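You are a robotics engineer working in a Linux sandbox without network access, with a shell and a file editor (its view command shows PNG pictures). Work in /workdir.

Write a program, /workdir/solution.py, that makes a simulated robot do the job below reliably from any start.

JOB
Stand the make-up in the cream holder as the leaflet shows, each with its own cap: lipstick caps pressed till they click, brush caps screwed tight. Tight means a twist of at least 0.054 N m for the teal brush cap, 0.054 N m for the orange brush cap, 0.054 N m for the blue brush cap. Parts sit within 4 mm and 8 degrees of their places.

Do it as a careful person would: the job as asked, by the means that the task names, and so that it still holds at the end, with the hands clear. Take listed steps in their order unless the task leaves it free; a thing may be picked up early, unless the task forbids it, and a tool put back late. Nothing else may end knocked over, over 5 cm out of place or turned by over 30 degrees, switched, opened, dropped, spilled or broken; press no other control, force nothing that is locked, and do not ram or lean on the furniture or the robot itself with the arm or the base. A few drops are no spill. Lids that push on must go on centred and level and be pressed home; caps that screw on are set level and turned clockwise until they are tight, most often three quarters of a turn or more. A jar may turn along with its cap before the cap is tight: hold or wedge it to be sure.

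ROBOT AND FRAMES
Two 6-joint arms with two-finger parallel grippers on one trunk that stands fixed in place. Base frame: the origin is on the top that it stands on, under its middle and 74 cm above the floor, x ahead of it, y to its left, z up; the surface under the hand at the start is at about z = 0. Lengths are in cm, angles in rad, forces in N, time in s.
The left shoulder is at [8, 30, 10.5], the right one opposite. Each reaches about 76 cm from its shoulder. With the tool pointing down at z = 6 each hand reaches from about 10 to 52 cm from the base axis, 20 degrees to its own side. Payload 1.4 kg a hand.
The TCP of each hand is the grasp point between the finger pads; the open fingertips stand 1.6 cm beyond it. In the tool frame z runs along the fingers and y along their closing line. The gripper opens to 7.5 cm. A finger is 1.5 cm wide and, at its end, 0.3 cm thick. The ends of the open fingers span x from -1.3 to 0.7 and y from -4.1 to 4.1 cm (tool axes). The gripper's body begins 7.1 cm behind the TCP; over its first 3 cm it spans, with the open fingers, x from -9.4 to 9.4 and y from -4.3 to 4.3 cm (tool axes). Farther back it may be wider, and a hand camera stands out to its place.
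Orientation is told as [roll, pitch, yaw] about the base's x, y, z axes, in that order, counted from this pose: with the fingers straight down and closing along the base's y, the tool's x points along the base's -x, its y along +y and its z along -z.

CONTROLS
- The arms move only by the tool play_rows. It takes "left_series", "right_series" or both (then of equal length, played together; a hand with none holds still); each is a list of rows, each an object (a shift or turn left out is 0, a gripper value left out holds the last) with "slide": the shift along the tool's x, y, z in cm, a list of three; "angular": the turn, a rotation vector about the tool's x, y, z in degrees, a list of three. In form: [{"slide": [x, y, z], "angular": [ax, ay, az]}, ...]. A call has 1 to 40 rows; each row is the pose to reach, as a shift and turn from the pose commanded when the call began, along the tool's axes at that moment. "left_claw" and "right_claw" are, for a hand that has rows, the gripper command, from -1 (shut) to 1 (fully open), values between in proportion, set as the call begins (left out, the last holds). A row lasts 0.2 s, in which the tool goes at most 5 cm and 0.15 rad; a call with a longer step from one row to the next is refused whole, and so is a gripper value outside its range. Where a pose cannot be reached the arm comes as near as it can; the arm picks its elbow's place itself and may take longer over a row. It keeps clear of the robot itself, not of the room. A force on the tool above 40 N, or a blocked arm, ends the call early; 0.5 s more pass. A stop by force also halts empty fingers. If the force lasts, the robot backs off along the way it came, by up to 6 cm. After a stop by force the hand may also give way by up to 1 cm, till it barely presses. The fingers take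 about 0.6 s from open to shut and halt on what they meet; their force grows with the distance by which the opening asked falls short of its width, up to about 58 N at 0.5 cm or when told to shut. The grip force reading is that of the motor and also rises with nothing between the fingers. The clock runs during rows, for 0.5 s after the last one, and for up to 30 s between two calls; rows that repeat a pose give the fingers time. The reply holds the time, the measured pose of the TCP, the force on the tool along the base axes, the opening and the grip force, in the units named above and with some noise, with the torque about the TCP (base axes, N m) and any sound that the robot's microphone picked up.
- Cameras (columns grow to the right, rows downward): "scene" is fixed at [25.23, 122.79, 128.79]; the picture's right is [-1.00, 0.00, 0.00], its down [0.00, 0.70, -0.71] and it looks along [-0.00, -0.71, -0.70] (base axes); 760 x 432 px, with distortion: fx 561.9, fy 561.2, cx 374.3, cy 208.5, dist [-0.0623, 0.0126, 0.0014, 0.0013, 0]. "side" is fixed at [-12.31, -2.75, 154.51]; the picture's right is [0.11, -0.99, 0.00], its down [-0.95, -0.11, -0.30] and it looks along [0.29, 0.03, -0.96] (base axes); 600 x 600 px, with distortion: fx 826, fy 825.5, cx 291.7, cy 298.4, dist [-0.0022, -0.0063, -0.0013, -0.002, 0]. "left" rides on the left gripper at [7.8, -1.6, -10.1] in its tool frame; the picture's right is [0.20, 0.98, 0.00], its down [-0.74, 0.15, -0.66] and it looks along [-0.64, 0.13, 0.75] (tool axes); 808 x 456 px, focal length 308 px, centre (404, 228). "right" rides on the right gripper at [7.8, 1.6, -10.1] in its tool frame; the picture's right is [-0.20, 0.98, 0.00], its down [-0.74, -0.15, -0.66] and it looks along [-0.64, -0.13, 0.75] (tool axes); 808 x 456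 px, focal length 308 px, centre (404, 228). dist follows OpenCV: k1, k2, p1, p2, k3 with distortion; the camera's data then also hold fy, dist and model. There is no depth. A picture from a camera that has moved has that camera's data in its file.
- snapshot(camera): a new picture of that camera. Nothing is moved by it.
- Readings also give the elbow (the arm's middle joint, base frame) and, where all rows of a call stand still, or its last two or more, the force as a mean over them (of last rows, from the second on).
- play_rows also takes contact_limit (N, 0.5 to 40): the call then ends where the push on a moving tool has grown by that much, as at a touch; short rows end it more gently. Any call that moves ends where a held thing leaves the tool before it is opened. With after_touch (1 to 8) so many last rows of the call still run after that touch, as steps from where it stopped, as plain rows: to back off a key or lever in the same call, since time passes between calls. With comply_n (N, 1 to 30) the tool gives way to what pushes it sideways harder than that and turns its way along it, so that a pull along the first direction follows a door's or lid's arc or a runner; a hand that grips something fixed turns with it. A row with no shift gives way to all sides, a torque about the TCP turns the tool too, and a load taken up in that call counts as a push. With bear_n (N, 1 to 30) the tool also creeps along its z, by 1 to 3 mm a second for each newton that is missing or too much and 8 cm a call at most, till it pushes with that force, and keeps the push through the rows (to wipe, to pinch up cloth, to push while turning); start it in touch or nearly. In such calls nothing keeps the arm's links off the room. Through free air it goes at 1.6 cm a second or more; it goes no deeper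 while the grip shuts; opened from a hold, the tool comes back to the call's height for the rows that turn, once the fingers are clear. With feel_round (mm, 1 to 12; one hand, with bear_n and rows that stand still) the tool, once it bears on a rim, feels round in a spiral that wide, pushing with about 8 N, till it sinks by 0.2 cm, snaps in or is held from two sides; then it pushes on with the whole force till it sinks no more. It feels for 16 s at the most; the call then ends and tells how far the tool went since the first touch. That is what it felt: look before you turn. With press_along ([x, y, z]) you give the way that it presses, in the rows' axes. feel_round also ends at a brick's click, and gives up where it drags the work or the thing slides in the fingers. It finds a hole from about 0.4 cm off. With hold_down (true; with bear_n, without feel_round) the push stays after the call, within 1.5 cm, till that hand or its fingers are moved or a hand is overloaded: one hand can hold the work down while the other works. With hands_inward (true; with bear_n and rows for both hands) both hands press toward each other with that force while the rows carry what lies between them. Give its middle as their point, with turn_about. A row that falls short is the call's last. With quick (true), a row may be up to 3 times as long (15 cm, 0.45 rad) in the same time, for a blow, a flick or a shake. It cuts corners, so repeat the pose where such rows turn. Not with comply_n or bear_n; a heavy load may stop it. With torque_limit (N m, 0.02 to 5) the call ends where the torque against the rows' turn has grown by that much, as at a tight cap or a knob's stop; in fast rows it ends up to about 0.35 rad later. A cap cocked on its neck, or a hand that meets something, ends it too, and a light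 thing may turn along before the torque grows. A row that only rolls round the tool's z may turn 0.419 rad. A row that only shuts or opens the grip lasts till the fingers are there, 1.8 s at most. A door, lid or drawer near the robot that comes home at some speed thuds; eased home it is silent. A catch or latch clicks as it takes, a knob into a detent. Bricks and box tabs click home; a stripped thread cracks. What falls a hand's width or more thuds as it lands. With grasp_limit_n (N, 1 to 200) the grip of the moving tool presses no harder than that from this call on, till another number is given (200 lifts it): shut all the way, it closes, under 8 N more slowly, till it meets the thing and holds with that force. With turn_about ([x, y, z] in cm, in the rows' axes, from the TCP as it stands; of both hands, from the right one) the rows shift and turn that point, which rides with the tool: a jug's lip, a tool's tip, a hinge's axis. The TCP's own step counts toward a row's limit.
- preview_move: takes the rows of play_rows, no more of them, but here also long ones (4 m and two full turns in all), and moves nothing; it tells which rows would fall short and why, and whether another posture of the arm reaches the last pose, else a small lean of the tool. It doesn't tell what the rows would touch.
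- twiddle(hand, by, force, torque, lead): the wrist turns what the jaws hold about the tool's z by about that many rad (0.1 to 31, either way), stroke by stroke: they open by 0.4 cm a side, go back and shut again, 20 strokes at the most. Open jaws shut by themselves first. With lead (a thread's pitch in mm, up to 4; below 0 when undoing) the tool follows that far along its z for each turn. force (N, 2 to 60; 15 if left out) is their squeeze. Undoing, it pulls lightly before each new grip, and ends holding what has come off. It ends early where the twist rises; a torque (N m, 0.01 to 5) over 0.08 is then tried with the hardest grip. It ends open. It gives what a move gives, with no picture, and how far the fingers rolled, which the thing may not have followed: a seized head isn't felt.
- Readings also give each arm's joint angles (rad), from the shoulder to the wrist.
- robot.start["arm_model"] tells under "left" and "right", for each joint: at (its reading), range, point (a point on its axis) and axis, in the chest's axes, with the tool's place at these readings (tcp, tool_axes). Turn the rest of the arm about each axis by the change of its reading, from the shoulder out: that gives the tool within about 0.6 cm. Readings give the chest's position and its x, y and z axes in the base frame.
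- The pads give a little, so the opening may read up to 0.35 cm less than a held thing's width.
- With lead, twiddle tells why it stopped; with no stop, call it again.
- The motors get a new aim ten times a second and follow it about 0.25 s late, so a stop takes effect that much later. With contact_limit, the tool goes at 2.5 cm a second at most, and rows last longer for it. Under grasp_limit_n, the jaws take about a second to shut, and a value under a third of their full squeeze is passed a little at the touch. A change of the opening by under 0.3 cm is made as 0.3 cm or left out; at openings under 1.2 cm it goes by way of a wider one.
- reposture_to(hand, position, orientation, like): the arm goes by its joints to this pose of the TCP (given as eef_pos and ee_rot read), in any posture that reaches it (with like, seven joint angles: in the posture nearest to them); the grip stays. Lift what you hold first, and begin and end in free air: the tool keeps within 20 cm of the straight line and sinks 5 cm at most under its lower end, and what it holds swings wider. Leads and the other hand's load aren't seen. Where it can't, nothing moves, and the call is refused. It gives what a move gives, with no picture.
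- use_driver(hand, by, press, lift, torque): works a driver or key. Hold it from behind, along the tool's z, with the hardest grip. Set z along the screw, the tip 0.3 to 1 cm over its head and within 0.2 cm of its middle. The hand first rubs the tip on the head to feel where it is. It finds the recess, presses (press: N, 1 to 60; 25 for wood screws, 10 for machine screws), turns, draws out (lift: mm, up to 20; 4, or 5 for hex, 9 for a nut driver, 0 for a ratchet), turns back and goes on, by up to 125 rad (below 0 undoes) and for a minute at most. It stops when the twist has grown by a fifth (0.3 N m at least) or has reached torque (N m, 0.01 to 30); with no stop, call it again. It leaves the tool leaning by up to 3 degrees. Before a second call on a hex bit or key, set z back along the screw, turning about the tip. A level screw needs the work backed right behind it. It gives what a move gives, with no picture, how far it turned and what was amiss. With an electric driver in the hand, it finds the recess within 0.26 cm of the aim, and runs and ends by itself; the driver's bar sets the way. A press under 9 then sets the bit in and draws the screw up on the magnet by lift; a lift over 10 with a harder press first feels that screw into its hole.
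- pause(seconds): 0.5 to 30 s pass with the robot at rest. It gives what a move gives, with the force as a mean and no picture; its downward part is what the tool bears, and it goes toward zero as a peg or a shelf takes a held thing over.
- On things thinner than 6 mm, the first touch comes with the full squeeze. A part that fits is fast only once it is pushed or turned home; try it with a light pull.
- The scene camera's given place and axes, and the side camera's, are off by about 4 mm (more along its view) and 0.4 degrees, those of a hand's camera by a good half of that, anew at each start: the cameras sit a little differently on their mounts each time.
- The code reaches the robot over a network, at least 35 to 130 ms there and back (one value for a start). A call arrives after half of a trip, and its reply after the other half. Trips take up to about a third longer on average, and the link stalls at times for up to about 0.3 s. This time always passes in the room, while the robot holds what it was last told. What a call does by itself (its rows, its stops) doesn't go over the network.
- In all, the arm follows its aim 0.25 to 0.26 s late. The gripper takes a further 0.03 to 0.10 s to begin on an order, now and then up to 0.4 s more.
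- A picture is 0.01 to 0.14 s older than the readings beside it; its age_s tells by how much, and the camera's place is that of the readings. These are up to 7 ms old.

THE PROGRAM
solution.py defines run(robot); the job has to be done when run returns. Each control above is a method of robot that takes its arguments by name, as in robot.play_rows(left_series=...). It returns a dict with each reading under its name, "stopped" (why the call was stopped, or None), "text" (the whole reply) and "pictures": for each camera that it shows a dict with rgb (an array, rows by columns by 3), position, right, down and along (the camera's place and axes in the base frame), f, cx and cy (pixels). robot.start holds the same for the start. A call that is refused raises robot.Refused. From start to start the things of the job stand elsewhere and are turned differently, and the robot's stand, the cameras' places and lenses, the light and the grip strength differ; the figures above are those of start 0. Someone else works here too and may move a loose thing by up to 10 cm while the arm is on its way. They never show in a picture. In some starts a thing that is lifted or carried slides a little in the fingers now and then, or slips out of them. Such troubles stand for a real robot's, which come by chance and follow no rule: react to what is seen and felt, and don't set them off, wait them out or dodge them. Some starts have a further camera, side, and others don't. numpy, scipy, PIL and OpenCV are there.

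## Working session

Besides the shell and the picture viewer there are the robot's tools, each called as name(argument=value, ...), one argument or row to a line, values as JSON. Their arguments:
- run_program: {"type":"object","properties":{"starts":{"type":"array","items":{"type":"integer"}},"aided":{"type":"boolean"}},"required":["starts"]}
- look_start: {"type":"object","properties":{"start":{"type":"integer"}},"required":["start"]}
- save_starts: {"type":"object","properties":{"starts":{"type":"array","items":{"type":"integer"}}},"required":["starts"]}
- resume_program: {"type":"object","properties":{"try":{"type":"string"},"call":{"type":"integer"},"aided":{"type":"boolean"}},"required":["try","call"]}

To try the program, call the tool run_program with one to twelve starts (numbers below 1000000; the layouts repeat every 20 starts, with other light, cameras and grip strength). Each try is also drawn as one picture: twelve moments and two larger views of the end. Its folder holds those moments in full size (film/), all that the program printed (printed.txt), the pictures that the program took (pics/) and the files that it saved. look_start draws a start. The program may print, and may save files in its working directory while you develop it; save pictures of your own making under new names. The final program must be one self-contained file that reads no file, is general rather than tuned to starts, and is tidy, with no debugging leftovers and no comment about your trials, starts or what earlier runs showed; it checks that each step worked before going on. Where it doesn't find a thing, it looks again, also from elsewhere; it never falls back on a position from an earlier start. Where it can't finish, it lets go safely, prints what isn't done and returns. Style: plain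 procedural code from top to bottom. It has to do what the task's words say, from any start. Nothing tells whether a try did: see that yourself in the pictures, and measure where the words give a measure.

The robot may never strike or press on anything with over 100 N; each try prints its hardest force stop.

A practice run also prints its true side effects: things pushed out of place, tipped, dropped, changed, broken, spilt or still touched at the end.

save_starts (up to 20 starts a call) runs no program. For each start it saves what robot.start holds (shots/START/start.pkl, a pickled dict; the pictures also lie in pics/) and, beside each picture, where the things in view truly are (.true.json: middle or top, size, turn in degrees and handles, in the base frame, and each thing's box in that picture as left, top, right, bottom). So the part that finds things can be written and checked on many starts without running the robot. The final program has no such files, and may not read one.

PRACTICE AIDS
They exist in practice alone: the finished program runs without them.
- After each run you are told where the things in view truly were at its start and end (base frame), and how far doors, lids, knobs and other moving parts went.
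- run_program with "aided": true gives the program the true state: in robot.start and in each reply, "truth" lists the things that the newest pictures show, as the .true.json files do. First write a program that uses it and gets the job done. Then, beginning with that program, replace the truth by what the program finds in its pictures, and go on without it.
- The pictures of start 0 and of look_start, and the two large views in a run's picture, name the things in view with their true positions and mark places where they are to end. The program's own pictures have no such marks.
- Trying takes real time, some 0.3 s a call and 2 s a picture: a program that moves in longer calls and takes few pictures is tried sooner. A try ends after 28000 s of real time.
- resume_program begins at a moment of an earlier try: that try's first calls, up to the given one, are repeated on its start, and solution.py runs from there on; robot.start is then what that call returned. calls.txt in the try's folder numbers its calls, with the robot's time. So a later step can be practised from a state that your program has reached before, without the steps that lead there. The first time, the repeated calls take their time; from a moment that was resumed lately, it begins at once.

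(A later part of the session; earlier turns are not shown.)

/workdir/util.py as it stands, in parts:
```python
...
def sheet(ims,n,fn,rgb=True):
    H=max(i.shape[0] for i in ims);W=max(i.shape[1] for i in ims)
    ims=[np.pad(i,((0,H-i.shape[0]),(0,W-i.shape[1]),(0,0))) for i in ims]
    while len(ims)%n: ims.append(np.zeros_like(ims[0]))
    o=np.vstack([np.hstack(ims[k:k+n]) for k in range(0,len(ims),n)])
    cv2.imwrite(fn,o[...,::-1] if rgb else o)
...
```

run_program(
  starts=[1200,1301,1402,1503,1605,1706,1808,1913,2117,2218,2319,2411],
)

```text
start 1200: the program ran to its end; ended at 1206 s after 701 calls; force stops 0; side effects: none; picture: runs/024_start1200/film.png
truly, at the start (base frame, cm): cream make-up holder middle [38.4, 1.2, 1.5], turned -27.0 degrees; red lipstick middle [26.3, 18.9, 3.6], turned -95.0 degrees; pink lipstick middle [27.3, 29.7, 3.6], turned -95.0 degrees; purple lipstick middle [26.8, 24.3, 3.6], turned -95.0 degrees; teal nail varnish middle [35.8, 23.5, 2.6], turned -105.0 degrees; orange lip gloss middle [35.3, 18.1, 3.7], turned -93.0 degrees; blue nail varnish middle [36.3, 28.8, 2.6], turned -81.0 degrees; red lipstick cap middle [32.3, -20.3, 2.5], turned 90.0 degrees; pink lipstick cap middle [32.3, -25.7, 2.5], turned 90.0 degrees; purple lipstick cap middle [32.3, -14.9, 2.5], turned 90.0 degrees; teal brush cap middle [41.3, -25.7, 5.7], turned 90.0 degrees; orange brush cap middle [41.3, -14.9, 4.6], turned 90.0 degrees; blue brush cap middle [41.3, -20.3, 5.7], turned 90.0 degrees; grey cap tray middle [36.8, -20.3, 2.5], turned -90.0 degrees; blue make-up tray middle [31.3, 23.9, 0.7], turned -95.0 degrees; folded pink t-shirt middle [32.8, -43.1, 3.1], turned -89.0 degrees
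truly, at the end (base frame, cm): cream make-up holder middle [38.4, 1.2, 1.5], turned -27.0 degrees; red lipstick middle [32.4, 1.2, 4.4], turned -115.0 degrees; pink lipstick middle [37.2, -1.2, 4.4], turned -168.0 degrees; purple lipstick middle [42.0, -3.7, 4.4], turned -125.0 degrees; teal nail varnish middle [34.8, 6.0, 3.4], turned -118.0 degrees; orange lip gloss middle [39.6, 3.5, 4.5], turned -120.0 degrees; blue nail varnish middle [44.4, 1.0, 3.4], turned -119.0 degrees; red lipstick cap middle [32.4, 1.2, 6.1], turned 120.0 degrees; pink lipstick cap middle [37.2, -1.2, 6.1], turned 123.0 degrees; purple lipstick cap middle [42.0, -3.7, 6.1], turned 96.0 degrees; teal brush cap middle [34.8, 6.0, 5.3], turned -48.0 degrees; orange brush cap middle [39.6, 3.5, 6.4], turned -69.0 degrees; blue brush cap middle [44.4, 1.0, 5.3], turned -69.0 degrees; folded pink t-shirt middle [32.8, -43.1, 3.1], turned -89.0 degrees; folded green t-shirt middle [33.6, -42.6, 1.0], turned -91.0 degrees; purple pyjama t-shirt middle [34.3, 51.1, 3.0], its own corners (two of the hem, then the upper outer ends) [[43.6, 44.9, 0.6], [28.0, 42.4, 0.6], [32.1, 45.3, 1.9], [41.9, 54.2, 0.5]], the middle of its top edge [26.7, 52.9, 0.5], 22% lying open
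All done.

start 1301: the program ran to its end; ended at 1158 s after 691 calls; force stops 0; side effects: none; picture: runs/024_start1301/film.png
truly, at the start (base frame, cm): cream make-up holder middle [38.4, 0.4, 1.5], turned -21.0 degrees; red lipstick middle [30.6, 15.7, 3.6], turned -80.0 degrees; pink lipstick middle [28.7, 26.4, 3.6], turned -80.0 degrees; purple lipstick middle [29.7, 21.0, 3.6], turned -80.0 degrees; teal nail varnish middle [38.5, 22.6, 2.6], turned -90.0 degrees; orange lip gloss middle [39.5, 17.3, 3.7], turned -78.0 degrees; blue nail varnish middle [37.6, 28.0, 2.6], turned -66.0 degrees; red lipstick cap middle [34.4, -19.5, 2.5], turned 88.0 degrees; pink lipstick cap middle [34.2, -24.9, 2.5], turned 88.0 degrees; purple lipstick cap middle [34.5, -14.1, 2.5], turned 88.0 degrees; teal brush cap middle [43.2, -25.1, 5.7], turned 88.0 degrees; orange brush cap middle [43.5, -14.3, 4.6], turned 88.0 degrees; blue brush cap middle [43.4, -19.7, 5.7], turned 88.0 degrees; blue make-up tray middle [34.1, 21.8, 0.7], turned -80.0 degrees; grey cap tray middle [38.9, -19.6, 2.5], turned -92.0 degrees; folded pink t-shirt middle [32.8, -43.1, 3.1], turned -89.0 degrees
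truly, at the end (base frame, cm): cream make-up holder middle [38.4, 0.5, 1.5], turned -21.0 degrees; red lipstick middle [32.3, -0.2, 4.4], turned -98.0 degrees; pink lipstick middle [37.4, -2.1, 4.4], turned -148.0 degrees; purple lipstick middle [42.5, -4.1, 4.4], turned -103.0 degrees; teal nail varnish middle [34.3, 4.8, 3.4], turned -112.0 degrees; orange lip gloss middle [39.3, 2.9, 4.5], turned -114.0 degrees; blue nail varnish middle [44.4, 0.9, 3.4], turned -111.0 degrees; red lipstick cap middle [32.3, -0.2, 6.1], turned 87.0 degrees; pink lipstick cap middle [37.4, -2.1, 6.1], turned 121.0 degrees; purple lipstick cap middle [42.5, -4.1, 6.1], turned 94.0 degrees; teal brush cap middle [34.3, 4.8, 5.3], turned -48.0 degrees; orange brush cap middle [39.3, 2.9, 6.4], turned -73.0 degrees; blue brush cap middle [44.4, 0.9, 5.3], turned -69.0 degrees; folded pink t-shirt middle [32.8, -43.1, 3.1], turned -89.0 degrees; folded green t-shirt middle [33.6, -42.6, 1.0], turned -91.0 degrees; purple pyjama t-shirt middle [34.3, 51.1, 3.0], its own corners (two of the hem, then the upper outer ends) [[43.6, 44.9, 0.6], [28.0, 42.4, 0.6], [32.1, 45.3, 1.9], [41.9, 54.2, 0.5]], the middle of its top edge [26.7, 52.9, 0.5], 22% lying open
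The purple lipstick has been moved.
All done.

start 1402: the program ran to its end; ended at 1100 s after 639 calls; force stops 0; side effects: none; picture: runs/024_start1402/film.png
truly, at the start (base frame, cm): cream make-up holder middle [41.2, -7.1, 1.5], turned 71.0 degrees; red lipstick middle [32.3, 9.3, 3.6], turned -90.0 degrees; pink lipstick middle [32.3, 20.1, 3.6], turned -90.0 degrees; purple lipstick middle [32.3, 14.7, 3.6], turned -90.0 degrees; teal nail varnish middle [41.3, 14.7, 2.6], turned -100.0 degrees; orange lip gloss middle [41.3, 9.3, 3.7], turned -88.0 degrees; blue nail varnish middle [41.3, 20.1, 2.6], turned -76.0 degrees; red lipstick cap middle [28.6, -28.7, 2.5], turned 90.0 degrees; pink lipstick cap middle [28.6, -34.1, 2.5], turned 90.0 degrees; purple lipstick cap middle [28.5, -23.3, 2.5], turned 90.0 degrees; teal brush cap middle [37.6, -34.0, 5.7], turned 90.0 degrees; orange brush cap middle [37.5, -23.2, 4.6], turned 90.0 degrees; blue brush cap middle [37.6, -28.6, 5.7], turned 90.0 degrees; grey cap tray middle [33.1, -28.6, 2.5], turned -90.0 degrees; white laundry basket middle [34.3, 39.2, 3.0], turned 0.0 degrees; purple pyjama t-shirt middle [34.3, 41.1, 3.0], its own corners (two of the hem, then the upper outer ends) [[43.6, 34.9, 0.6], [28.0, 32.4, 0.6], [32.1, 35.3, 1.9], [41.9, 44.2, 0.5]], the middle of its top edge [26.7, 42.9, 0.5], 22% lying open
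truly, at the end (base frame, cm): cream make-up holder middle [41.2, -7.1, 1.5], turned 71.0 degrees; red lipstick middle [42.2, -13.1, 4.4], turned -101.0 degrees; pink lipstick middle [43.8, -8.0, 4.4], turned -85.0 degrees; purple lipstick middle [45.7, -2.8, 4.4], turned -100.0 degrees; teal nail varnish middle [37.0, -11.3, 3.4], turned -110.0 degrees; orange lip gloss middle [38.8, -6.2, 4.5], turned -112.0 degrees; blue nail varnish middle [40.5, -1.1, 3.4], turned -111.0 degrees; red lipstick cap middle [42.2, -13.1, 6.1], turned 111.0 degrees; pink lipstick cap middle [43.8, -8.0, 6.1], turned 114.0 degrees; purple lipstick cap middle [45.7, -2.8, 6.1], turned 109.0 degrees; teal brush cap middle [37.0, -11.3, 5.3], turned -53.0 degrees; orange brush cap middle [38.8, -6.2, 6.4], turned -69.0 degrees; blue brush cap middle [40.5, -1.1, 5.3], turned -56.0 degrees; purple pyjama t-shirt middle [34.3, 41.1, 3.0], its own corners (two of the hem, then the upper outer ends) [[43.6, 34.9, 0.6], [28.0, 32.4, 0.6], [32.1, 35.3, 1.9], [41.9, 44.2, 0.5]], the middle of its top edge [26.7, 42.9, 0.5], 22% lying open; white laundry basket middle [34.3, 39.2, 3.0], turned 0.0 degrees; folded pink t-shirt middle [32.8, -53.1, 3.1], turned -89.0 degrees
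All done.

start 1503: the program ran to its end; ended at 1051 s after 616 calls; force stops 0; side effects: none; picture: runs/024_start1503/film.png
truly, at the start (base frame, cm): cream make-up holder middle [37.4, -7.2, 1.5], turned 88.0 degrees; red lipstick middle [34.2, 7.9, 3.6], turned -92.0 degrees; pink lipstick middle [34.5, 18.7, 3.6], turned -92.0 degrees; purple lipstick middle [34.3, 13.3, 3.6], turned -92.0 degrees; teal nail varnish middle [43.3, 13.0, 2.6], turned -102.0 degrees; orange lip gloss middle [43.2, 7.6, 3.7], turned -90.0 degrees; blue nail varnish middle [43.5, 18.4, 2.6], turned -78.0 degrees; red lipstick cap middle [25.4, -27.8, 2.5], turned 91.0 degrees; pink lipstick cap middle [25.5, -33.2, 2.5], turned 91.0 degrees; purple lipstick cap middle [25.3, -22.4, 2.5], turned 91.0 degrees; teal brush cap middle [34.5, -33.0, 5.7], turned 91.0 degrees; orange brush cap middle [34.3, -22.2, 4.6], turned 91.0 degrees; blue brush cap middle [34.4, -27.6, 5.7], turned 91.0 degrees; grey cap tray middle [29.9, -27.7, 2.5], turned -89.0 degrees; white laundry basket middle [34.3, 39.2, 3.0], turned 0.0 degrees; purple pyjama t-shirt middle [34.3, 41.1, 3.0], its own corners (two of the hem, then the upper outer ends) [[43.6, 34.9, 0.6], [28.0, 32.4, 0.6], [32.1, 35.3, 1.9], [41.9, 44.2, 0.5]], the middle of its top edge [26.7, 42.9, 0.5], 22% lying open
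truly, at the end (base frame, cm): cream make-up holder middle [37.4, -7.1, 1.5], turned 88.0 degrees; red lipstick middle [40.0, -12.6, 4.4], turned -88.0 degrees; pink lipstick middle [40.2, -7.2, 4.4], turned -83.0 degrees; purple lipstick middle [40.4, -1.8, 4.4], turned -103.0 degrees; teal nail varnish middle [34.6, -12.5, 3.4], turned 177.0 degrees; orange lip gloss middle [34.8, -7.1, 4.5], turned 177.0 degrees; blue nail varnish middle [34.9, -1.7, 3.4], turned 178.0 degrees; red lipstick cap middle [40.0, -12.6, 6.1], turned 111.0 degrees; pink lipstick cap middle [40.2, -7.2, 6.1], turned 134.0 degrees; purple lipstick cap middle [40.4, -1.8, 6.1], turned 111.0 degrees; teal brush cap middle [34.6, -12.5, 5.3], turned -52.0 degrees; orange brush cap middle [34.8, -7.1, 6.4], turned -67.0 degrees; blue brush cap middle [34.9, -1.7, 5.3], turned -50.0 degrees; purple pyjama t-shirt middle [34.3, 41.1, 3.0], its own corners (two of the hem, then the upper outer ends) [[43.6, 34.9, 0.6], [28.0, 32.4, 0.6], [32.1, 35.3, 1.9], [41.9, 44.2, 0.5]], the middle of its top edge [26.7, 42.9, 0.5], 22% lying open; white laundry basket middle [34.3, 39.2, 3.0], turned 0.0 degrees; grey cap tray middle [29.9, -27.7, 2.5], turned -89.0 degrees
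All done.

start 1605: the program ran to its end; ended at 1038 s after 614 calls; force stops 0; side effects: none; picture: runs/024_start1605/film.png
truly, at the start (base frame, cm): cream make-up holder middle [26.7, -3.4, 1.5], turned 16.0 degrees; red lipstick middle [25.0, 10.7, 3.6], turned -88.0 degrees; pink lipstick middle [24.6, 21.5, 3.6], turned -88.0 degrees; purple lipstick middle [24.8, 16.1, 3.6], turned -88.0 degrees; teal nail varnish middle [33.8, 16.4, 2.6], turned -98.0 degrees; orange lip gloss middle [34.0, 11.0, 3.7], turned -86.0 degrees; blue nail varnish middle [33.6, 21.8, 2.6], turned -74.0 degrees; red lipstick cap middle [26.4, -23.5, 2.5], turned 84.0 degrees; pink lipstick cap middle [25.9, -28.9, 2.5], turned 84.0 degrees; purple lipstick cap middle [27.0, -18.2, 2.5], turned 84.0 degrees; teal brush cap middle [34.8, -29.9, 5.7], turned 84.0 degrees; orange brush cap middle [36.0, -19.1, 4.6], turned 84.0 degrees; blue brush cap middle [35.4, -24.5, 5.7], turned 84.0 degrees; grey cap tray middle [30.9, -24.0, 2.5], turned -96.0 degrees; blue make-up tray middle [29.3, 16.2, 0.7], turned -88.0 degrees; white laundry basket middle [29.3, 44.2, 3.0], turned 0.0 degrees
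truly, at the end (base frame, cm): cream make-up holder middle [26.7, -3.4, 1.5], turned 16.0 degrees; red lipstick middle [22.3, -7.5, 4.4], turned -108.0 degrees; pink lipstick middle [27.5, -6.0, 4.4], turned -123.0 degrees; purple lipstick middle [32.7, -4.6, 4.4], turned -102.0 degrees; teal nail varnish middle [20.8, -2.4, 3.4], turned -164.0 degrees; orange lip gloss middle [25.9, -0.9, 4.5], turned -168.0 degrees; blue nail varnish middle [31.2, 0.6, 3.4], turned -165.0 degrees; red lipstick cap middle [22.3, -7.5, 6.1], turned 120.0 degrees; pink lipstick cap middle [27.5, -6.0, 6.1], turned 113.0 degrees; purple lipstick cap middle [32.7, -4.6, 6.1], turned 98.0 degrees; teal brush cap middle [20.8, -2.4, 5.3], turned -37.0 degrees; orange brush cap middle [25.9, -0.9, 6.4], turned -66.0 degrees; blue brush cap middle [31.2, 0.6, 5.3], turned -57.0 degrees; purple pyjama t-shirt middle [29.3, 46.1, 3.0], its own corners (two of the hem, then the upper outer ends) [[38.6, 39.9, 0.6], [23.0, 37.4, 0.6], [27.1, 40.3, 1.9], [36.9, 49.2, 0.5]], the middle of its top edge [21.7, 47.9, 0.5], 22% lying open; white laundry basket middle [29.3, 44.2, 3.0], turned 0.0 degrees; folded pink t-shirt middle [27.8, -48.1, 3.1], turned -89.0 degrees
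All done.

start 1706: the program ran to its end; ended at 1108 s after 623 calls; force stops 0; side effects: none; picture: runs/024_start1706/film.png
truly, at the start (base frame, cm): cream make-up holder middle [35.3, -1.8, 1.5], turned 117.0 degrees; red lipstick middle [27.3, 14.3, 3.6], turned -90.0 degrees; pink lipstick middle [27.3, 25.1, 3.6], turned -90.0 degrees; purple lipstick middle [27.3, 19.7, 3.6], turned -90.0 degrees; teal nail varnish middle [36.3, 19.7, 2.6], turned -100.0 degrees; orange lip gloss middle [36.3, 14.3, 3.7], turned -88.0 degrees; blue nail varnish middle [36.3, 25.1, 2.6], turned -76.0 degrees; red lipstick cap middle [27.3, -25.3, 2.5], turned 90.0 degrees; pink lipstick cap middle [27.3, -30.7, 2.5], turned 90.0 degrees; purple lipstick cap middle [27.3, -19.9, 2.5], turned 90.0 degrees; teal brush cap middle [36.3, -30.7, 5.7], turned 90.0 degrees; orange brush cap middle [36.3, -19.9, 4.6], turned 90.0 degrees; blue brush cap middle [36.3, -25.3, 5.7], turned 90.0 degrees; grey cap tray middle [31.8, -25.3, 2.5], turned -90.0 degrees; blue make-up tray middle [31.8, 19.7, 0.7], turned -90.0 degrees; white laundry basket middle [29.3, 44.2, 3.0], turned 0.0 degrees
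truly, at the end (base frame, cm): cream make-up holder middle [35.3, -1.7, 1.5], turned 117.0 degrees; red lipstick middle [40.3, -5.3, 4.4], turned -99.0 degrees; pink lipstick middle [37.9, -0.4, 4.4], turned -136.0 degrees; purple lipstick middle [35.4, 4.4, 4.4], turned -104.0 degrees; teal nail varnish middle [35.4, -7.8, 3.4], turned -154.0 degrees; orange lip gloss middle [33.0, -2.9, 4.5], turned -156.0 degrees; blue nail varnish middle [30.6, 1.9, 3.4], turned -154.0 degrees; red lipstick cap middle [40.3, -5.3, 6.1], turned 114.0 degrees; pink lipstick cap middle [37.9, -0.4, 6.1], turned 134.0 degrees; purple lipstick cap middle [35.4, 4.4, 6.1], turned 114.0 degrees; teal brush cap middle [35.4, -7.8, 5.3], turned -53.0 degrees; orange brush cap middle [33.0, -2.9, 6.4], turned -66.0 degrees; blue brush cap middle [30.6, 1.9, 5.3], turned -48.0 degrees; purple pyjama t-shirt middle [29.3, 46.1, 3.0], its own corners (two of the hem, then the upper outer ends) [[38.6, 39.9, 0.6], [23.0, 37.4, 0.6], [27.1, 40.3, 1.9], [36.9, 49.2, 0.5]], the middle of its top edge [21.7, 47.9, 0.5], 22% lying open; white laundry basket middle [29.3, 44.2, 3.0], turned 0.0 degrees; folded pink t-shirt middle [27.8, -48.1, 3.1], turned -89.0 degrees
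All done.

start 1808: the program ran to its end; ended at 1013 s after 596 calls; force stops 0; side effects: none; picture: runs/024_start1808/film.png
truly, at the start (base frame, cm): cream make-up holder middle [26.2, -12.2, 1.5], turned 99.0 degrees; red lipstick middle [28.5, 3.9, 3.6], turned -87.0 degrees; pink lipstick middle [27.8, 14.6, 3.6], turned -87.0 degrees; purple lipstick middle [28.1, 9.3, 3.6], turned -87.0 degrees; teal nail varnish middle [37.1, 9.8, 2.6], turned -97.0 degrees; orange lip gloss middle [37.4, 4.4, 3.7], turned -85.0 degrees; blue nail varnish middle [36.8, 15.2, 2.6], turned -73.0 degrees; red lipstick cap middle [24.8, -34.2, 2.5], turned 87.0 degrees; pink lipstick cap middle [24.5, -39.6, 2.5], turned 87.0 degrees; purple lipstick cap middle [25.1, -28.8, 2.5], turned 87.0 degrees; teal brush cap middle [33.5, -40.0, 5.7], turned 87.0 degrees; orange brush cap middle [34.1, -29.3, 4.6], turned 87.0 degrees; blue brush cap middle [33.8, -34.7, 5.7], turned 87.0 degrees; grey cap tray middle [29.3, -34.4, 2.5], turned -93.0 degrees; purple pyjama t-shirt middle [29.3, 36.1, 3.0], its own corners (two of the hem, then the upper outer ends) [[38.6, 29.9, 0.6], [23.0, 27.4, 0.6], [27.1, 30.3, 1.9], [36.9, 39.2, 0.5]], the middle of its top edge [21.7, 37.9, 0.5], 22% lying open; white laundry basket middle [29.3, 34.2, 3.0], turned 0.0 degrees
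truly, at the end (base frame, cm): cream make-up holder middle [26.2, -12.2, 1.5], turned 99.0 degrees; red lipstick middle [29.8, -17.1, 4.4], turned -100.0 degrees; pink lipstick middle [29.0, -11.7, 4.4], turned -82.0 degrees; purple lipstick middle [28.1, -6.3, 4.4], turned -102.0 degrees; teal nail varnish middle [24.5, -17.9, 3.4], turned -173.0 degrees; orange lip gloss middle [23.6, -12.6, 4.5], turned -173.0 degrees; blue nail varnish middle [22.7, -7.3, 3.4], turned -171.0 degrees; red lipstick cap middle [29.8, -17.1, 6.1], turned 128.0 degrees; pink lipstick cap middle [29.0, -11.7, 6.1], turned 154.0 degrees; purple lipstick cap middle [28.1, -6.3, 6.1], turned 131.0 degrees; teal brush cap middle [24.5, -17.9, 5.3], turned -41.0 degrees; orange brush cap middle [23.6, -12.6, 6.4], turned -51.0 degrees; blue brush cap middle [22.7, -7.3, 5.3], turned -24.0 degrees; purple pyjama t-shirt middle [29.3, 36.1, 3.0], its own corners (two of the hem, then the upper outer ends) [[38.6, 29.9, 0.6], [23.0, 27.4, 0.6], [27.1, 30.3, 1.9], [36.9, 39.2, 0.5]], the middle of its top edge [21.7, 37.9, 0.5], 22% lying open; white laundry basket middle [29.3, 34.2, 3.0], turned 0.0 degrees; grey cap tray middle [29.3, -34.4, 2.5], turned -93.0 degrees
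All done.

start 1913: the program ran to its end; ended at 1063 s after 616 calls; force stops 0; side effects: none; picture: runs/024_start1913/film.png
truly, at the start (base frame, cm): cream make-up holder middle [31.0, -5.1, 1.5], turned -161.0 degrees; red lipstick middle [24.0, 10.8, 3.6], turned -98.0 degrees; pink lipstick middle [25.4, 21.5, 3.6], turned -98.0 degrees; purple lipstick middle [24.7, 16.2, 3.6], turned -98.0 degrees; teal nail varnish middle [33.6, 15.0, 2.6], turned -108.0 degrees; orange lip gloss middle [32.9, 9.6, 3.7], turned -96.0 degrees; blue nail varnish middle [34.4, 20.3, 2.6], turned -84.0 degrees; red lipstick cap middle [27.3, -25.3, 2.5], turned 90.0 degrees; pink lipstick cap middle [27.3, -30.7, 2.5], turned 90.0 degrees; purple lipstick cap middle [27.3, -19.9, 2.5], turned 90.0 degrees; teal brush cap middle [36.3, -30.7, 5.7], turned 90.0 degrees; orange brush cap middle [36.3, -19.9, 4.6], turned 90.0 degrees; blue brush cap middle [36.3, -25.3, 5.7], turned 90.0 degrees; grey cap tray middle [31.8, -25.3, 2.5], turned -90.0 degrees; white laundry basket middle [29.3, 44.2, 3.0], turned 0.0 degrees; blue make-up tray middle [29.2, 15.6, 0.7], turned -98.0 degrees
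truly, at the end (base frame, cm): cream make-up holder middle [30.9, -5.1, 1.5], turned -161.0 degrees; red lipstick middle [35.2, -0.7, 4.4], turned -98.0 degrees; pink lipstick middle [30.1, -2.4, 4.4], turned -126.0 degrees; purple lipstick middle [25.0, -4.1, 4.4], turned -121.0 degrees; teal nail varnish middle [36.9, -5.9, 3.4], turned -163.0 degrees; orange lip gloss middle [31.8, -7.6, 4.5], turned -163.0 degrees; blue nail varnish middle [26.7, -9.3, 3.4], turned -164.0 degrees; red lipstick cap middle [35.2, -0.7, 6.1], turned 122.0 degrees; pink lipstick cap middle [30.1, -2.4, 6.1], turned 155.0 degrees; purple lipstick cap middle [25.0, -4.1, 6.1], turned 104.0 degrees; teal brush cap middle [36.9, -5.9, 5.3], turned -52.0 degrees; orange brush cap middle [31.8, -7.6, 6.4], turned -70.0 degrees; blue brush cap middle [26.7, -9.3, 5.3], turned -58.0 degrees; purple pyjama t-shirt middle [29.3, 46.1, 3.0], its own corners (two of the hem, then the upper outer ends) [[38.6, 39.9, 0.6], [23.0, 37.4, 0.6], [27.1, 40.3, 1.9], [36.9, 49.2, 0.5]], the middle of its top edge [21.7, 47.9, 0.5], 22% lying open; white laundry basket middle [29.3, 44.2, 3.0], turned 0.0 degrees; folded pink t-shirt middle [27.8, -48.1, 3.1], turned -89.0 degrees
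All done.

start 2117: the program ran to its end; ended at 1056 s after 614 calls; force stops 0; side effects: none; picture: runs/024_start2117/film.png
truly, at the start (base frame, cm): cream make-up holder middle [26.3, -5.5, 1.5], turned 156.0 degrees; red lipstick middle [27.3, 9.3, 3.6], turned -90.0 degrees; pink lipstick middle [27.3, 20.1, 3.6], turned -90.0 degrees; purple lipstick middle [27.3, 14.7, 3.6], turned -90.0 degrees; teal nail varnish middle [36.3, 14.7, 2.6], turned -100.0 degrees; orange lip gloss middle [36.3, 9.3, 3.7], turned -88.0 degrees; blue nail varnish middle [36.3, 20.1, 2.6], turned -76.0 degrees; red lipstick cap middle [25.5, -28.7, 2.5], turned 99.0 degrees; pink lipstick cap middle [26.3, -34.0, 2.5], turned 99.0 degrees; purple lipstick cap middle [24.7, -23.3, 2.5], turned 99.0 degrees; teal brush cap middle [35.2, -32.7, 5.7], turned 99.0 degrees; orange brush cap middle [33.6, -22.0, 4.6], turned 99.0 degrees; blue brush cap middle [34.4, -27.4, 5.7], turned 99.0 degrees; grey cap tray middle [29.9, -28.0, 2.5], turned -81.0 degrees; white laundry basket middle [29.3, 39.2, 3.0], turned 0.0 degrees; purple pyjama t-shirt middle [29.3, 41.1, 3.0], its own corners (two of the hem, then the upper outer ends) [[38.6, 34.9, 0.6], [23.0, 32.4, 0.6], [27.1, 35.3, 1.9], [36.9, 44.2, 0.5]], the middle of its top edge [21.7, 42.9, 0.5], 22% lying open
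truly, at the end (base frame, cm): cream make-up holder middle [26.3, -5.5, 1.5], turned 156.0 degrees; red lipstick middle [32.4, -5.1, 4.4], turned -100.0 degrees; pink lipstick middle [27.5, -2.9, 4.4], turned -92.0 degrees; purple lipstick middle [22.6, -0.7, 4.4], turned -99.0 degrees; teal nail varnish middle [30.3, -10.1, 3.4], turned -114.0 degrees; orange lip gloss middle [25.3, -7.9, 4.5], turned -116.0 degrees; blue nail varnish middle [20.4, -5.7, 3.4], turned 155.0 degrees; red lipstick cap middle [32.4, -5.1, 6.1], turned 138.0 degrees; pink lipstick cap middle [27.5, -2.9, 6.1], turned 155.0 degrees; purple lipstick cap middle [22.6, -0.7, 6.1], turned 138.0 degrees; teal brush cap middle [30.3, -10.1, 5.3], turned -40.0 degrees; orange brush cap middle [25.3, -7.9, 6.4], turned -53.0 degrees; blue brush cap middle [20.4, -5.7, 5.3], turned -32.0 degrees; purple pyjama t-shirt middle [29.3, 41.1, 3.0], its own corners (two of the hem, then the upper outer ends) [[38.6, 34.9, 0.6], [23.0, 32.4, 0.6], [27.1, 35.3, 1.9], [36.9, 44.2, 0.5]], the middle of its top edge [21.7, 42.9, 0.5], 22% lying open; white laundry basket middle [29.3, 39.2, 3.0], turned 0.0 degrees; folded pink t-shirt middle [27.8, -53.1, 3.1], turned -89.0 degrees
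All done.

start 2218: the program ran to its end; ended at 1073 s after 615 calls; force stops 0; side effects: none; picture: runs/024_start2218/film.png
truly, at the start (base frame, cm): cream make-up holder middle [36.1, -8.6, 1.5], turned 19.0 degrees; red lipstick middle [26.2, 7.9, 3.6], turned -98.0 degrees; pink lipstick middle [27.8, 18.6, 3.6], turned -98.0 degrees; purple lipstick middle [27.0, 13.3, 3.6], turned -98.0 degrees; teal nail varnish middle [35.9, 12.0, 2.6], turned -108.0 degrees; orange lip gloss middle [35.1, 6.6, 3.7], turned -96.0 degrees; blue nail varnish middle [36.7, 17.3, 2.6], turned -84.0 degrees; red lipstick cap middle [27.5, -28.4, 2.5], turned 91.0 degrees; pink lipstick cap middle [27.6, -33.8, 2.5], turned 91.0 degrees; purple lipstick cap middle [27.4, -23.0, 2.5], turned 91.0 degrees; teal brush cap middle [36.6, -33.6, 5.7], turned 91.0 degrees; orange brush cap middle [36.4, -22.8, 4.6], turned 91.0 degrees; blue brush cap middle [36.5, -28.2, 5.7], turned 91.0 degrees; grey cap tray middle [32.0, -28.3, 2.5], turned -89.0 degrees; white laundry basket middle [34.3, 39.2, 3.0], turned 0.0 degrees; purple pyjama t-shirt middle [34.3, 41.1, 3.0], its own corners (two of the hem, then the upper outer ends) [[43.6, 34.9, 0.6], [28.0, 32.4, 0.6], [32.1, 35.3, 1.9], [41.9, 44.2, 0.5]], the middle of its top edge [26.7, 42.9, 0.5], 22% lying open
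truly, at the end (base frame, cm): cream make-up holder middle [36.1, -8.6, 1.5], turned 19.0 degrees; red lipstick middle [32.0, -13.0, 4.4], turned -110.0 degrees; pink lipstick middle [37.1, -11.2, 4.4], turned -139.0 degrees; purple lipstick middle [42.2, -9.5, 4.4], turned -111.0 degrees; teal nail varnish middle [30.1, -7.9, 3.4], turned -163.0 degrees; orange lip gloss middle [35.2, -6.1, 4.5], turned -164.0 degrees; blue nail varnish middle [40.3, -4.3, 3.4], turned -163.0 degrees; red lipstick cap middle [32.0, -13.0, 6.1], turned 120.0 degrees; pink lipstick cap middle [37.1, -11.2, 6.1], turned 134.0 degrees; purple lipstick cap middle [42.2, -9.5, 6.1], turned 103.0 degrees; teal brush cap middle [30.1, -7.9, 5.3], turned -40.0 degrees; orange brush cap middle [35.2, -6.1, 6.4], turned -64.0 degrees; blue brush cap middle [40.3, -4.3, 5.3], turned -51.0 degrees; purple pyjama t-shirt middle [34.3, 41.1, 3.0], its own corners (two of the hem, then the upper outer ends) [[43.6, 34.9, 0.6], [28.0, 32.4, 0.6], [32.1, 35.3, 1.9], [41.9, 44.2, 0.5]], the middle of its top edge [26.7, 42.9, 0.5], 22% lying open; white laundry basket middle [34.3, 39.2, 3.0], turned 0.0 degrees; grey cap tray middle [32.0, -28.3, 2.5], turned -89.0 degrees
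All done.

start 2319: the program ran to its end; ended at 1317 s after 831 calls; force stops 1, the hardest at 40 N; side effects: none; picture: runs/024_start2319/film.png
truly, at the start (base frame, cm): cream make-up holder middle [37.1, 7.5, 1.5], turned -107.0 degrees; red lipstick middle [28.7, 23.6, 3.6], turned -85.0 degrees; pink lipstick middle [27.9, 34.3, 3.6], turned -85.0 degrees; purple lipstick middle [28.3, 28.9, 3.6], turned -85.0 degrees; teal nail varnish middle [37.3, 29.7, 2.6], turned -95.0 degrees; orange lip gloss middle [37.7, 24.3, 3.7], turned -83.0 degrees; blue nail varnish middle [36.8, 35.0, 2.6], turned -71.0 degrees; red lipstick cap middle [27.3, -15.3, 2.5], turned 90.0 degrees; pink lipstick cap middle [27.3, -20.7, 2.5], turned 90.0 degrees; purple lipstick cap middle [27.3, -9.9, 2.5], turned 90.0 degrees; teal brush cap middle [36.3, -20.7, 5.7], turned 90.0 degrees; orange brush cap middle [36.3, -9.9, 4.6], turned 90.0 degrees; blue brush cap middle [36.3, -15.3, 5.7], turned 90.0 degrees; blue make-up tray middle [32.8, 29.3, 0.7], turned -85.0 degrees; folded pink t-shirt middle [27.8, -38.1, 3.1], turned -89.0 degrees; folded green t-shirt middle [28.6, -37.6, 1.0], turned -91.0 degrees
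truly, at the end (base frame, cm): cream make-up holder middle [37.0, 7.4, 1.5], turned -107.0 degrees; red lipstick middle [35.9, 13.3, 4.4], turned -112.0 degrees; pink lipstick middle [34.4, 8.3, 4.4], turned -121.0 degrees; purple lipstick middle [32.8, 3.1, 4.4], turned -129.0 degrees; teal nail varnish middle [39.1, -15.6, 2.6], turned 172.0 degrees; orange lip gloss middle [39.5, 6.6, 4.5], turned -110.0 degrees; blue nail varnish middle [41.1, 11.8, 3.4], turned -108.0 degrees; red lipstick cap middle [35.9, 13.3, 6.1], turned 86.0 degrees; pink lipstick cap middle [34.4, 8.3, 6.1], turned 117.0 degrees; purple lipstick cap middle [32.8, 3.1, 6.1], turned 110.0 degrees; teal brush cap middle [29.1, -16.0, 1.4], turned 94.0 degrees; orange brush cap middle [39.5, 6.6, 6.4], turned -81.0 degrees; blue brush cap middle [39.7, 4.5, 5.8], turned 166.0 degrees; folded pink t-shirt middle [27.8, -38.1, 3.1], turned -89.0 degrees; folded green t-shirt middle [28.6, -37.6, 1.0], turned -91.0 degrees; blue make-up tray middle [32.8, 29.3, 0.7], turned -85.0 degrees
The holder has been moved.
Trouble with the teal brush cap: the goal has moved.
The red lipstick has been moved.
Trouble with the teal brush cap: a pose is out of reach.
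Trouble with the teal brush cap: a pose is out of reach.
Trouble with the teal brush cap: a pose is out of reach.
Trouble with the teal brush cap: a pose is out of reach.
Trouble with the blue brush cap: stopped in row 7 (right hand): the force on the tool passed its limit at 40 N (the readings are from after the stop).
Trouble with the blue brush cap: it does not go into its place.
Trouble with the blue brush cap: it does not go into its place.
Trouble with the blue brush cap: it does not go into its place.
Trouble with the blue brush cap: it does not go into its place.
The red lipstick cap has been moved.
The blue brush cap has been moved.
Not done: teal brush cap, blue brush cap

start 2411: the program ran to its end; ended at 1075 s after 618 calls; force stops 0; side effects: none; picture: runs/024_start2411/film.png
truly, at the start (base frame, cm): cream make-up holder middle [32.4, -7.7, 1.5], turned -162.0 degrees; red lipstick middle [34.3, 8.7, 3.6], turned -88.0 degrees; pink lipstick middle [33.9, 19.5, 3.6], turned -88.0 degrees; purple lipstick middle [34.1, 14.1, 3.6], turned -88.0 degrees; teal nail varnish middle [43.1, 14.4, 2.6], turned -98.0 degrees; orange lip gloss middle [43.2, 9.0, 3.7], turned -86.0 degrees; blue nail varnish middle [42.9, 19.8, 2.6], turned -74.0 degrees; red lipstick cap middle [25.3, -29.7, 2.5], turned 91.0 degrees; pink lipstick cap middle [25.3, -35.1, 2.5], turned 91.0 degrees; purple lipstick cap middle [25.2, -24.3, 2.5], turned 91.0 degrees; teal brush cap middle [34.3, -35.0, 5.7], turned 91.0 degrees; orange brush cap middle [34.2, -24.2, 4.6], turned 91.0 degrees; blue brush cap middle [34.3, -29.6, 5.7], turned 91.0 degrees; grey cap tray middle [29.8, -29.6, 2.5], turned -89.0 degrees; white laundry basket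 middle [34.3, 39.2, 3.0], turned 0.0 degrees; purple pyjama t-shirt middle [34.3, 41.1, 3.0], its own corners (two of the hem, then the upper outer ends) [[43.6, 34.9, 0.6], [28.0, 32.4, 0.6], [32.1, 35.3, 1.9], [41.9, 44.2, 0.5]], the middle of its top edge [26.7, 42.9, 0.5], 22% lying open
truly, at the end (base frame, cm): cream make-up holder middle [32.4, -7.6, 1.5], turned -162.0 degrees; red lipstick middle [36.7, -3.3, 4.4], turned -95.0 degrees; pink lipstick middle [31.6, -5.0, 4.4], turned -117.0 degrees; purple lipstick middle [26.4, -6.6, 4.4], turned -119.0 degrees; teal nail varnish middle [38.3, -8.5, 3.4], turned -164.0 degrees; orange lip gloss middle [33.2, -10.1, 4.5], turned -165.0 degrees; blue nail varnish middle [28.1, -11.8, 3.4], turned -163.0 degrees; red lipstick cap middle [36.7, -3.3, 6.1], turned 132.0 degrees; pink lipstick cap middle [31.6, -5.0, 6.1], turned 165.0 degrees; purple lipstick cap middle [26.4, -6.6, 6.1], turned 124.0 degrees; teal brush cap middle [38.3, -8.5, 5.3], turned -48.0 degrees; orange brush cap middle [33.2, -10.1, 6.4], turned -67.0 degrees; blue brush cap middle [28.1, -11.8, 5.3], turned -52.0 degrees; purple pyjama t-shirt middle [34.3, 41.1, 3.0], its own corners (two of the hem, then the upper outer ends) [[43.6, 34.9, 0.6], [28.0, 32.4, 0.6], [32.1, 35.3, 1.9], [41.9, 44.2, 0.5]], the middle of its top edge [26.7, 42.9, 0.5], 22% lying open; white laundry basket middle [34.3, 39.2, 3.0], turned 0.0 degrees; grey cap tray middle [29.8, -29.6, 2.5], turned -89.0 degrees
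All done.
```

View /workdir/runs/024_start2319/film.png

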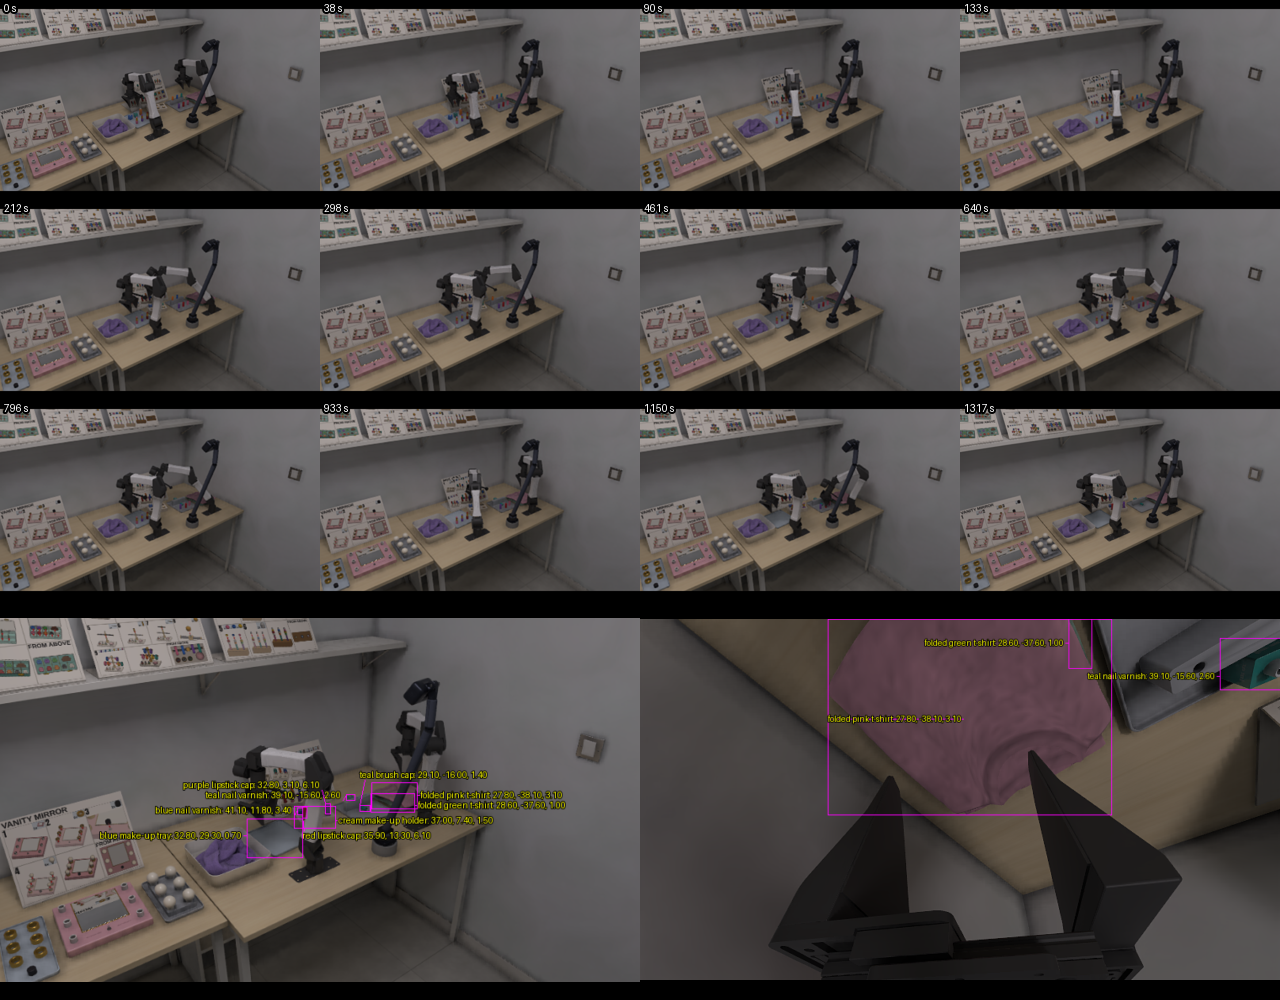

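```bash
cd /workdir && ls runs/024_start2319; ls runs/024_start2319/pics | wc -l; ls runs/024_start2319/pics | head -8; sed -n 1,6p runs/024_start2319/calls.txt; cat runs/024_start2319/pics/$(ls runs/024_start2319/pics | grep json | sed -n 20p)
```

```text
calls.txt
film
film.png
pics
printed.txt
solution.py
682
000_left.json
000_left.png
000_right.json
000_right.png
000_scene.json
000_scene.png
000_side.json
000_side.png
1 3.1 s play_rows
2 3.2 s snapshot
3 6.8 s play_rows
4 6.9 s snapshot
5 9.6 s play_rows
6 9.8 s snapshot
{"position": [28.5, 29.15, 14.56], "right": [-0.0854, 0.9955, -0.0406], "down": [0.703, 0.0892, 0.7056], "along": [0.7061, 0.0317, -0.7074], "f": 308.3, "cx": 404.0, "cy": 228.0, "age_s": 0.108}
```

```bash
cd /workdir && cat util.py | head -30; ls runs/024_start2319/pics | grep png | sed -n 1,130p | tr '\n' ' ' | sed 's/.png//g; s/_left/L/g; s/_right/R/g'
cat > cs.py <<'EOF'
import sys,glob,cv2,numpy as np
from util import sheet
run=sys.argv[1]; ims=[]
for a in sys.argv[2:]:
    f=glob.glob(f'runs/{run}*/pics/{int(a):03d}_*.png')[0]
    im=cv2.imread(f)[:,:,::-1]; im=np.clip(im*(100/np.median(im)),0,255).astype('uint8'); im=cv2.resize(im,None,fx=.6,fy=.6,interpolation=cv2.INTER_AREA)
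    cv2.putText(im,f.split('/')[-1],(5,20),0,.6,(255,255,0),1); ims.append(im)
sheet(ims,4,'v/a.png')
EOF
```

```text
import json,glob,pickle,os,cv2,numpy as np
def truth(i):
    th={}
    for f in glob.glob(f'/workdir/shots/{i}/pics/*.true.json'):
        for t in json.load(open(f))['things']: th[t['name']]=t
    return th
def start(i): return pickle.load(open(f'/workdir/shots/{i}/start.pkl','rb'))
def proj(p,X):
    X=np.atleast_2d(X)-p['position']
    x=X@p['right']/(X@p['along']); y=X@p['down']/(X@p['along'])
    if 'dist' in p:
        k1,k2,p1,p2,k3=p['dist']; r=x*x+y*y; g=1+k1*r+k2*r*r+k3*r**3
        x,y=x*g+2*p1*x*y+p2*(r+2*x*x), y*g+p1*(r+2*y*y)+2*p2*x*y
    return np.stack([p['cx']+p['f']*x,p['cy']+p.get('fy',p['f'])*y],-1)
def ortho(p,z,x0=5,x1=70,y0=-50,y1=45,s=6):
    xs=np.arange(x1,x0,-1/s); ys=np.arange(y1,y0,-1/s)
    X,Y=np.meshgrid(xs,ys,indexing='ij')
    uv=proj(p,np.stack([X.ravel(),Y.ravel(),np.full(X.size,z)],-1)).reshape(*X.shape,2).astype('float32')
    return cv2.remap(p['rgb'],uv[...,0],uv[...,1],cv2.INTER_CUBIC)
def sheet(ims,n,fn,rgb=True):
    H=max(i.shape[0] for i in ims);W=max(i.shape[1] for i in ims)
    ims=[np.pad(i,((0,H-i.shape[0]),(0,W-i.shape[1]),(0,0))) for i in ims]
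    while len(ims)%n: ims.append(np.zeros_like(ims[0]))
    o=np.vstack([np.hstack(ims[k:k+n]) for k in range(0,len(ims),n)])
    cv2.imwrite(fn,o[...,::-1] if rgb else o)
def load(run): return pickle.load(open(glob.glob(f'/workdir/runs/{run}*/log.pkl')[0],'rb'))
def pics(L): return [(k['camera'],list(o['pictures'].values())[0]) for n,k,o in L if n=='snapshot']
def crop(im,x,y,w,h,s,g=1.6):
    return cv2.resize(np.clip(im[max(y,0):y+h,max(x,0):x+w]*float(g),0,255).astype('uint8'),None,fx=s,fy=s,interpolation=cv2.INTER_CUBIC)
000L 000R 000_scene 000_side 002R 005R 007R 009R 012R 014R 018L 021L 023L 026L 028L 031L 033L 036L 038L 040L 043L 045L 048L 050L 053L 055L 059L 061L 064L 066L 069L 071L 074L 076L 079L 081L 083L 086L 089L 092L 094L 097L 099L 101L 104L 106L 108L 111L 113L 115L 119L 123R 125R 128R 130R 132R 135R 137R 139R 142R 144R 146R 148R 152R 154R 159R 161R 163R 166R 168R 170R 172R 174R 177R 179R 181R 183R 185R 188R 190R 192R 194R 196R 198R 201R 203R 205R 207R 209R 212R 214R 216R 218R 220R 223R 225R 227R 229R 233R 235R 237R 239R 242R 253R 267R 278R 294R 296R 298R 301R 303R 305R 307R 309R 311R 313R 316R 318R 320R 322R 324R 326R 328R 331R 333R 335R 337R 339R 341R 343R 
```

```bash
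cd /workdir && python cs.py 024_start2319 137 139 142 144 146 148 152 154 159 161 163 166 168 170 172 174 177 179 181 183; sed -n 112,185p runs/024_start2319/calls.txt | awk '{printf "%s:%s%s ",$1,$2,substr($4,1,1)}'
```

```text
112:168.6p 113:168.7s 114:172.4p 115:172.6s 116:176.3p 117:176.4s 118:178.9p 119:179.0s 120:181.5p 121:181.6s 122:183.6p 123:183.7s 124:185.4p 125:187.2p 126:187.3s 127:192.0p 128:192.2s 129:194.1p 130:195.2p 131:198.8p 132:198.9s 133:202.3p 134:202.5s 135:208.1p 136:208.2s 137:211.5p 138:211.7s 139:213.7p 140:213.8s 141:216.1p 142:216.3s 143:218.8p 144:218.9s 145:220.9p 146:221.1s 147:223.1p 148:223.2s 149:225.5p 150:225.6s 151:228.1p 152:228.2s 153:230.3p 154:230.4s 155:232.7p 156:232.8s 157:235.1p 158:235.2s 159:237.7p 160:237.8s 161:240.0p 162:240.1s 163:242.1p 164:242.2s 165:244.5p 166:244.7s 167:247.1p 168:247.2s 169:251.5p 170:251.6s 171:253.1p 172:253.3s 173:256.8p 174:257.0s 175:259.2p 176:259.4s 177:261.9p 178:262.1s 179:264.8p 180:264.9s 181:268.2p 182:268.4s 183:270.4p 184:270.5s 185:274.1p 
```

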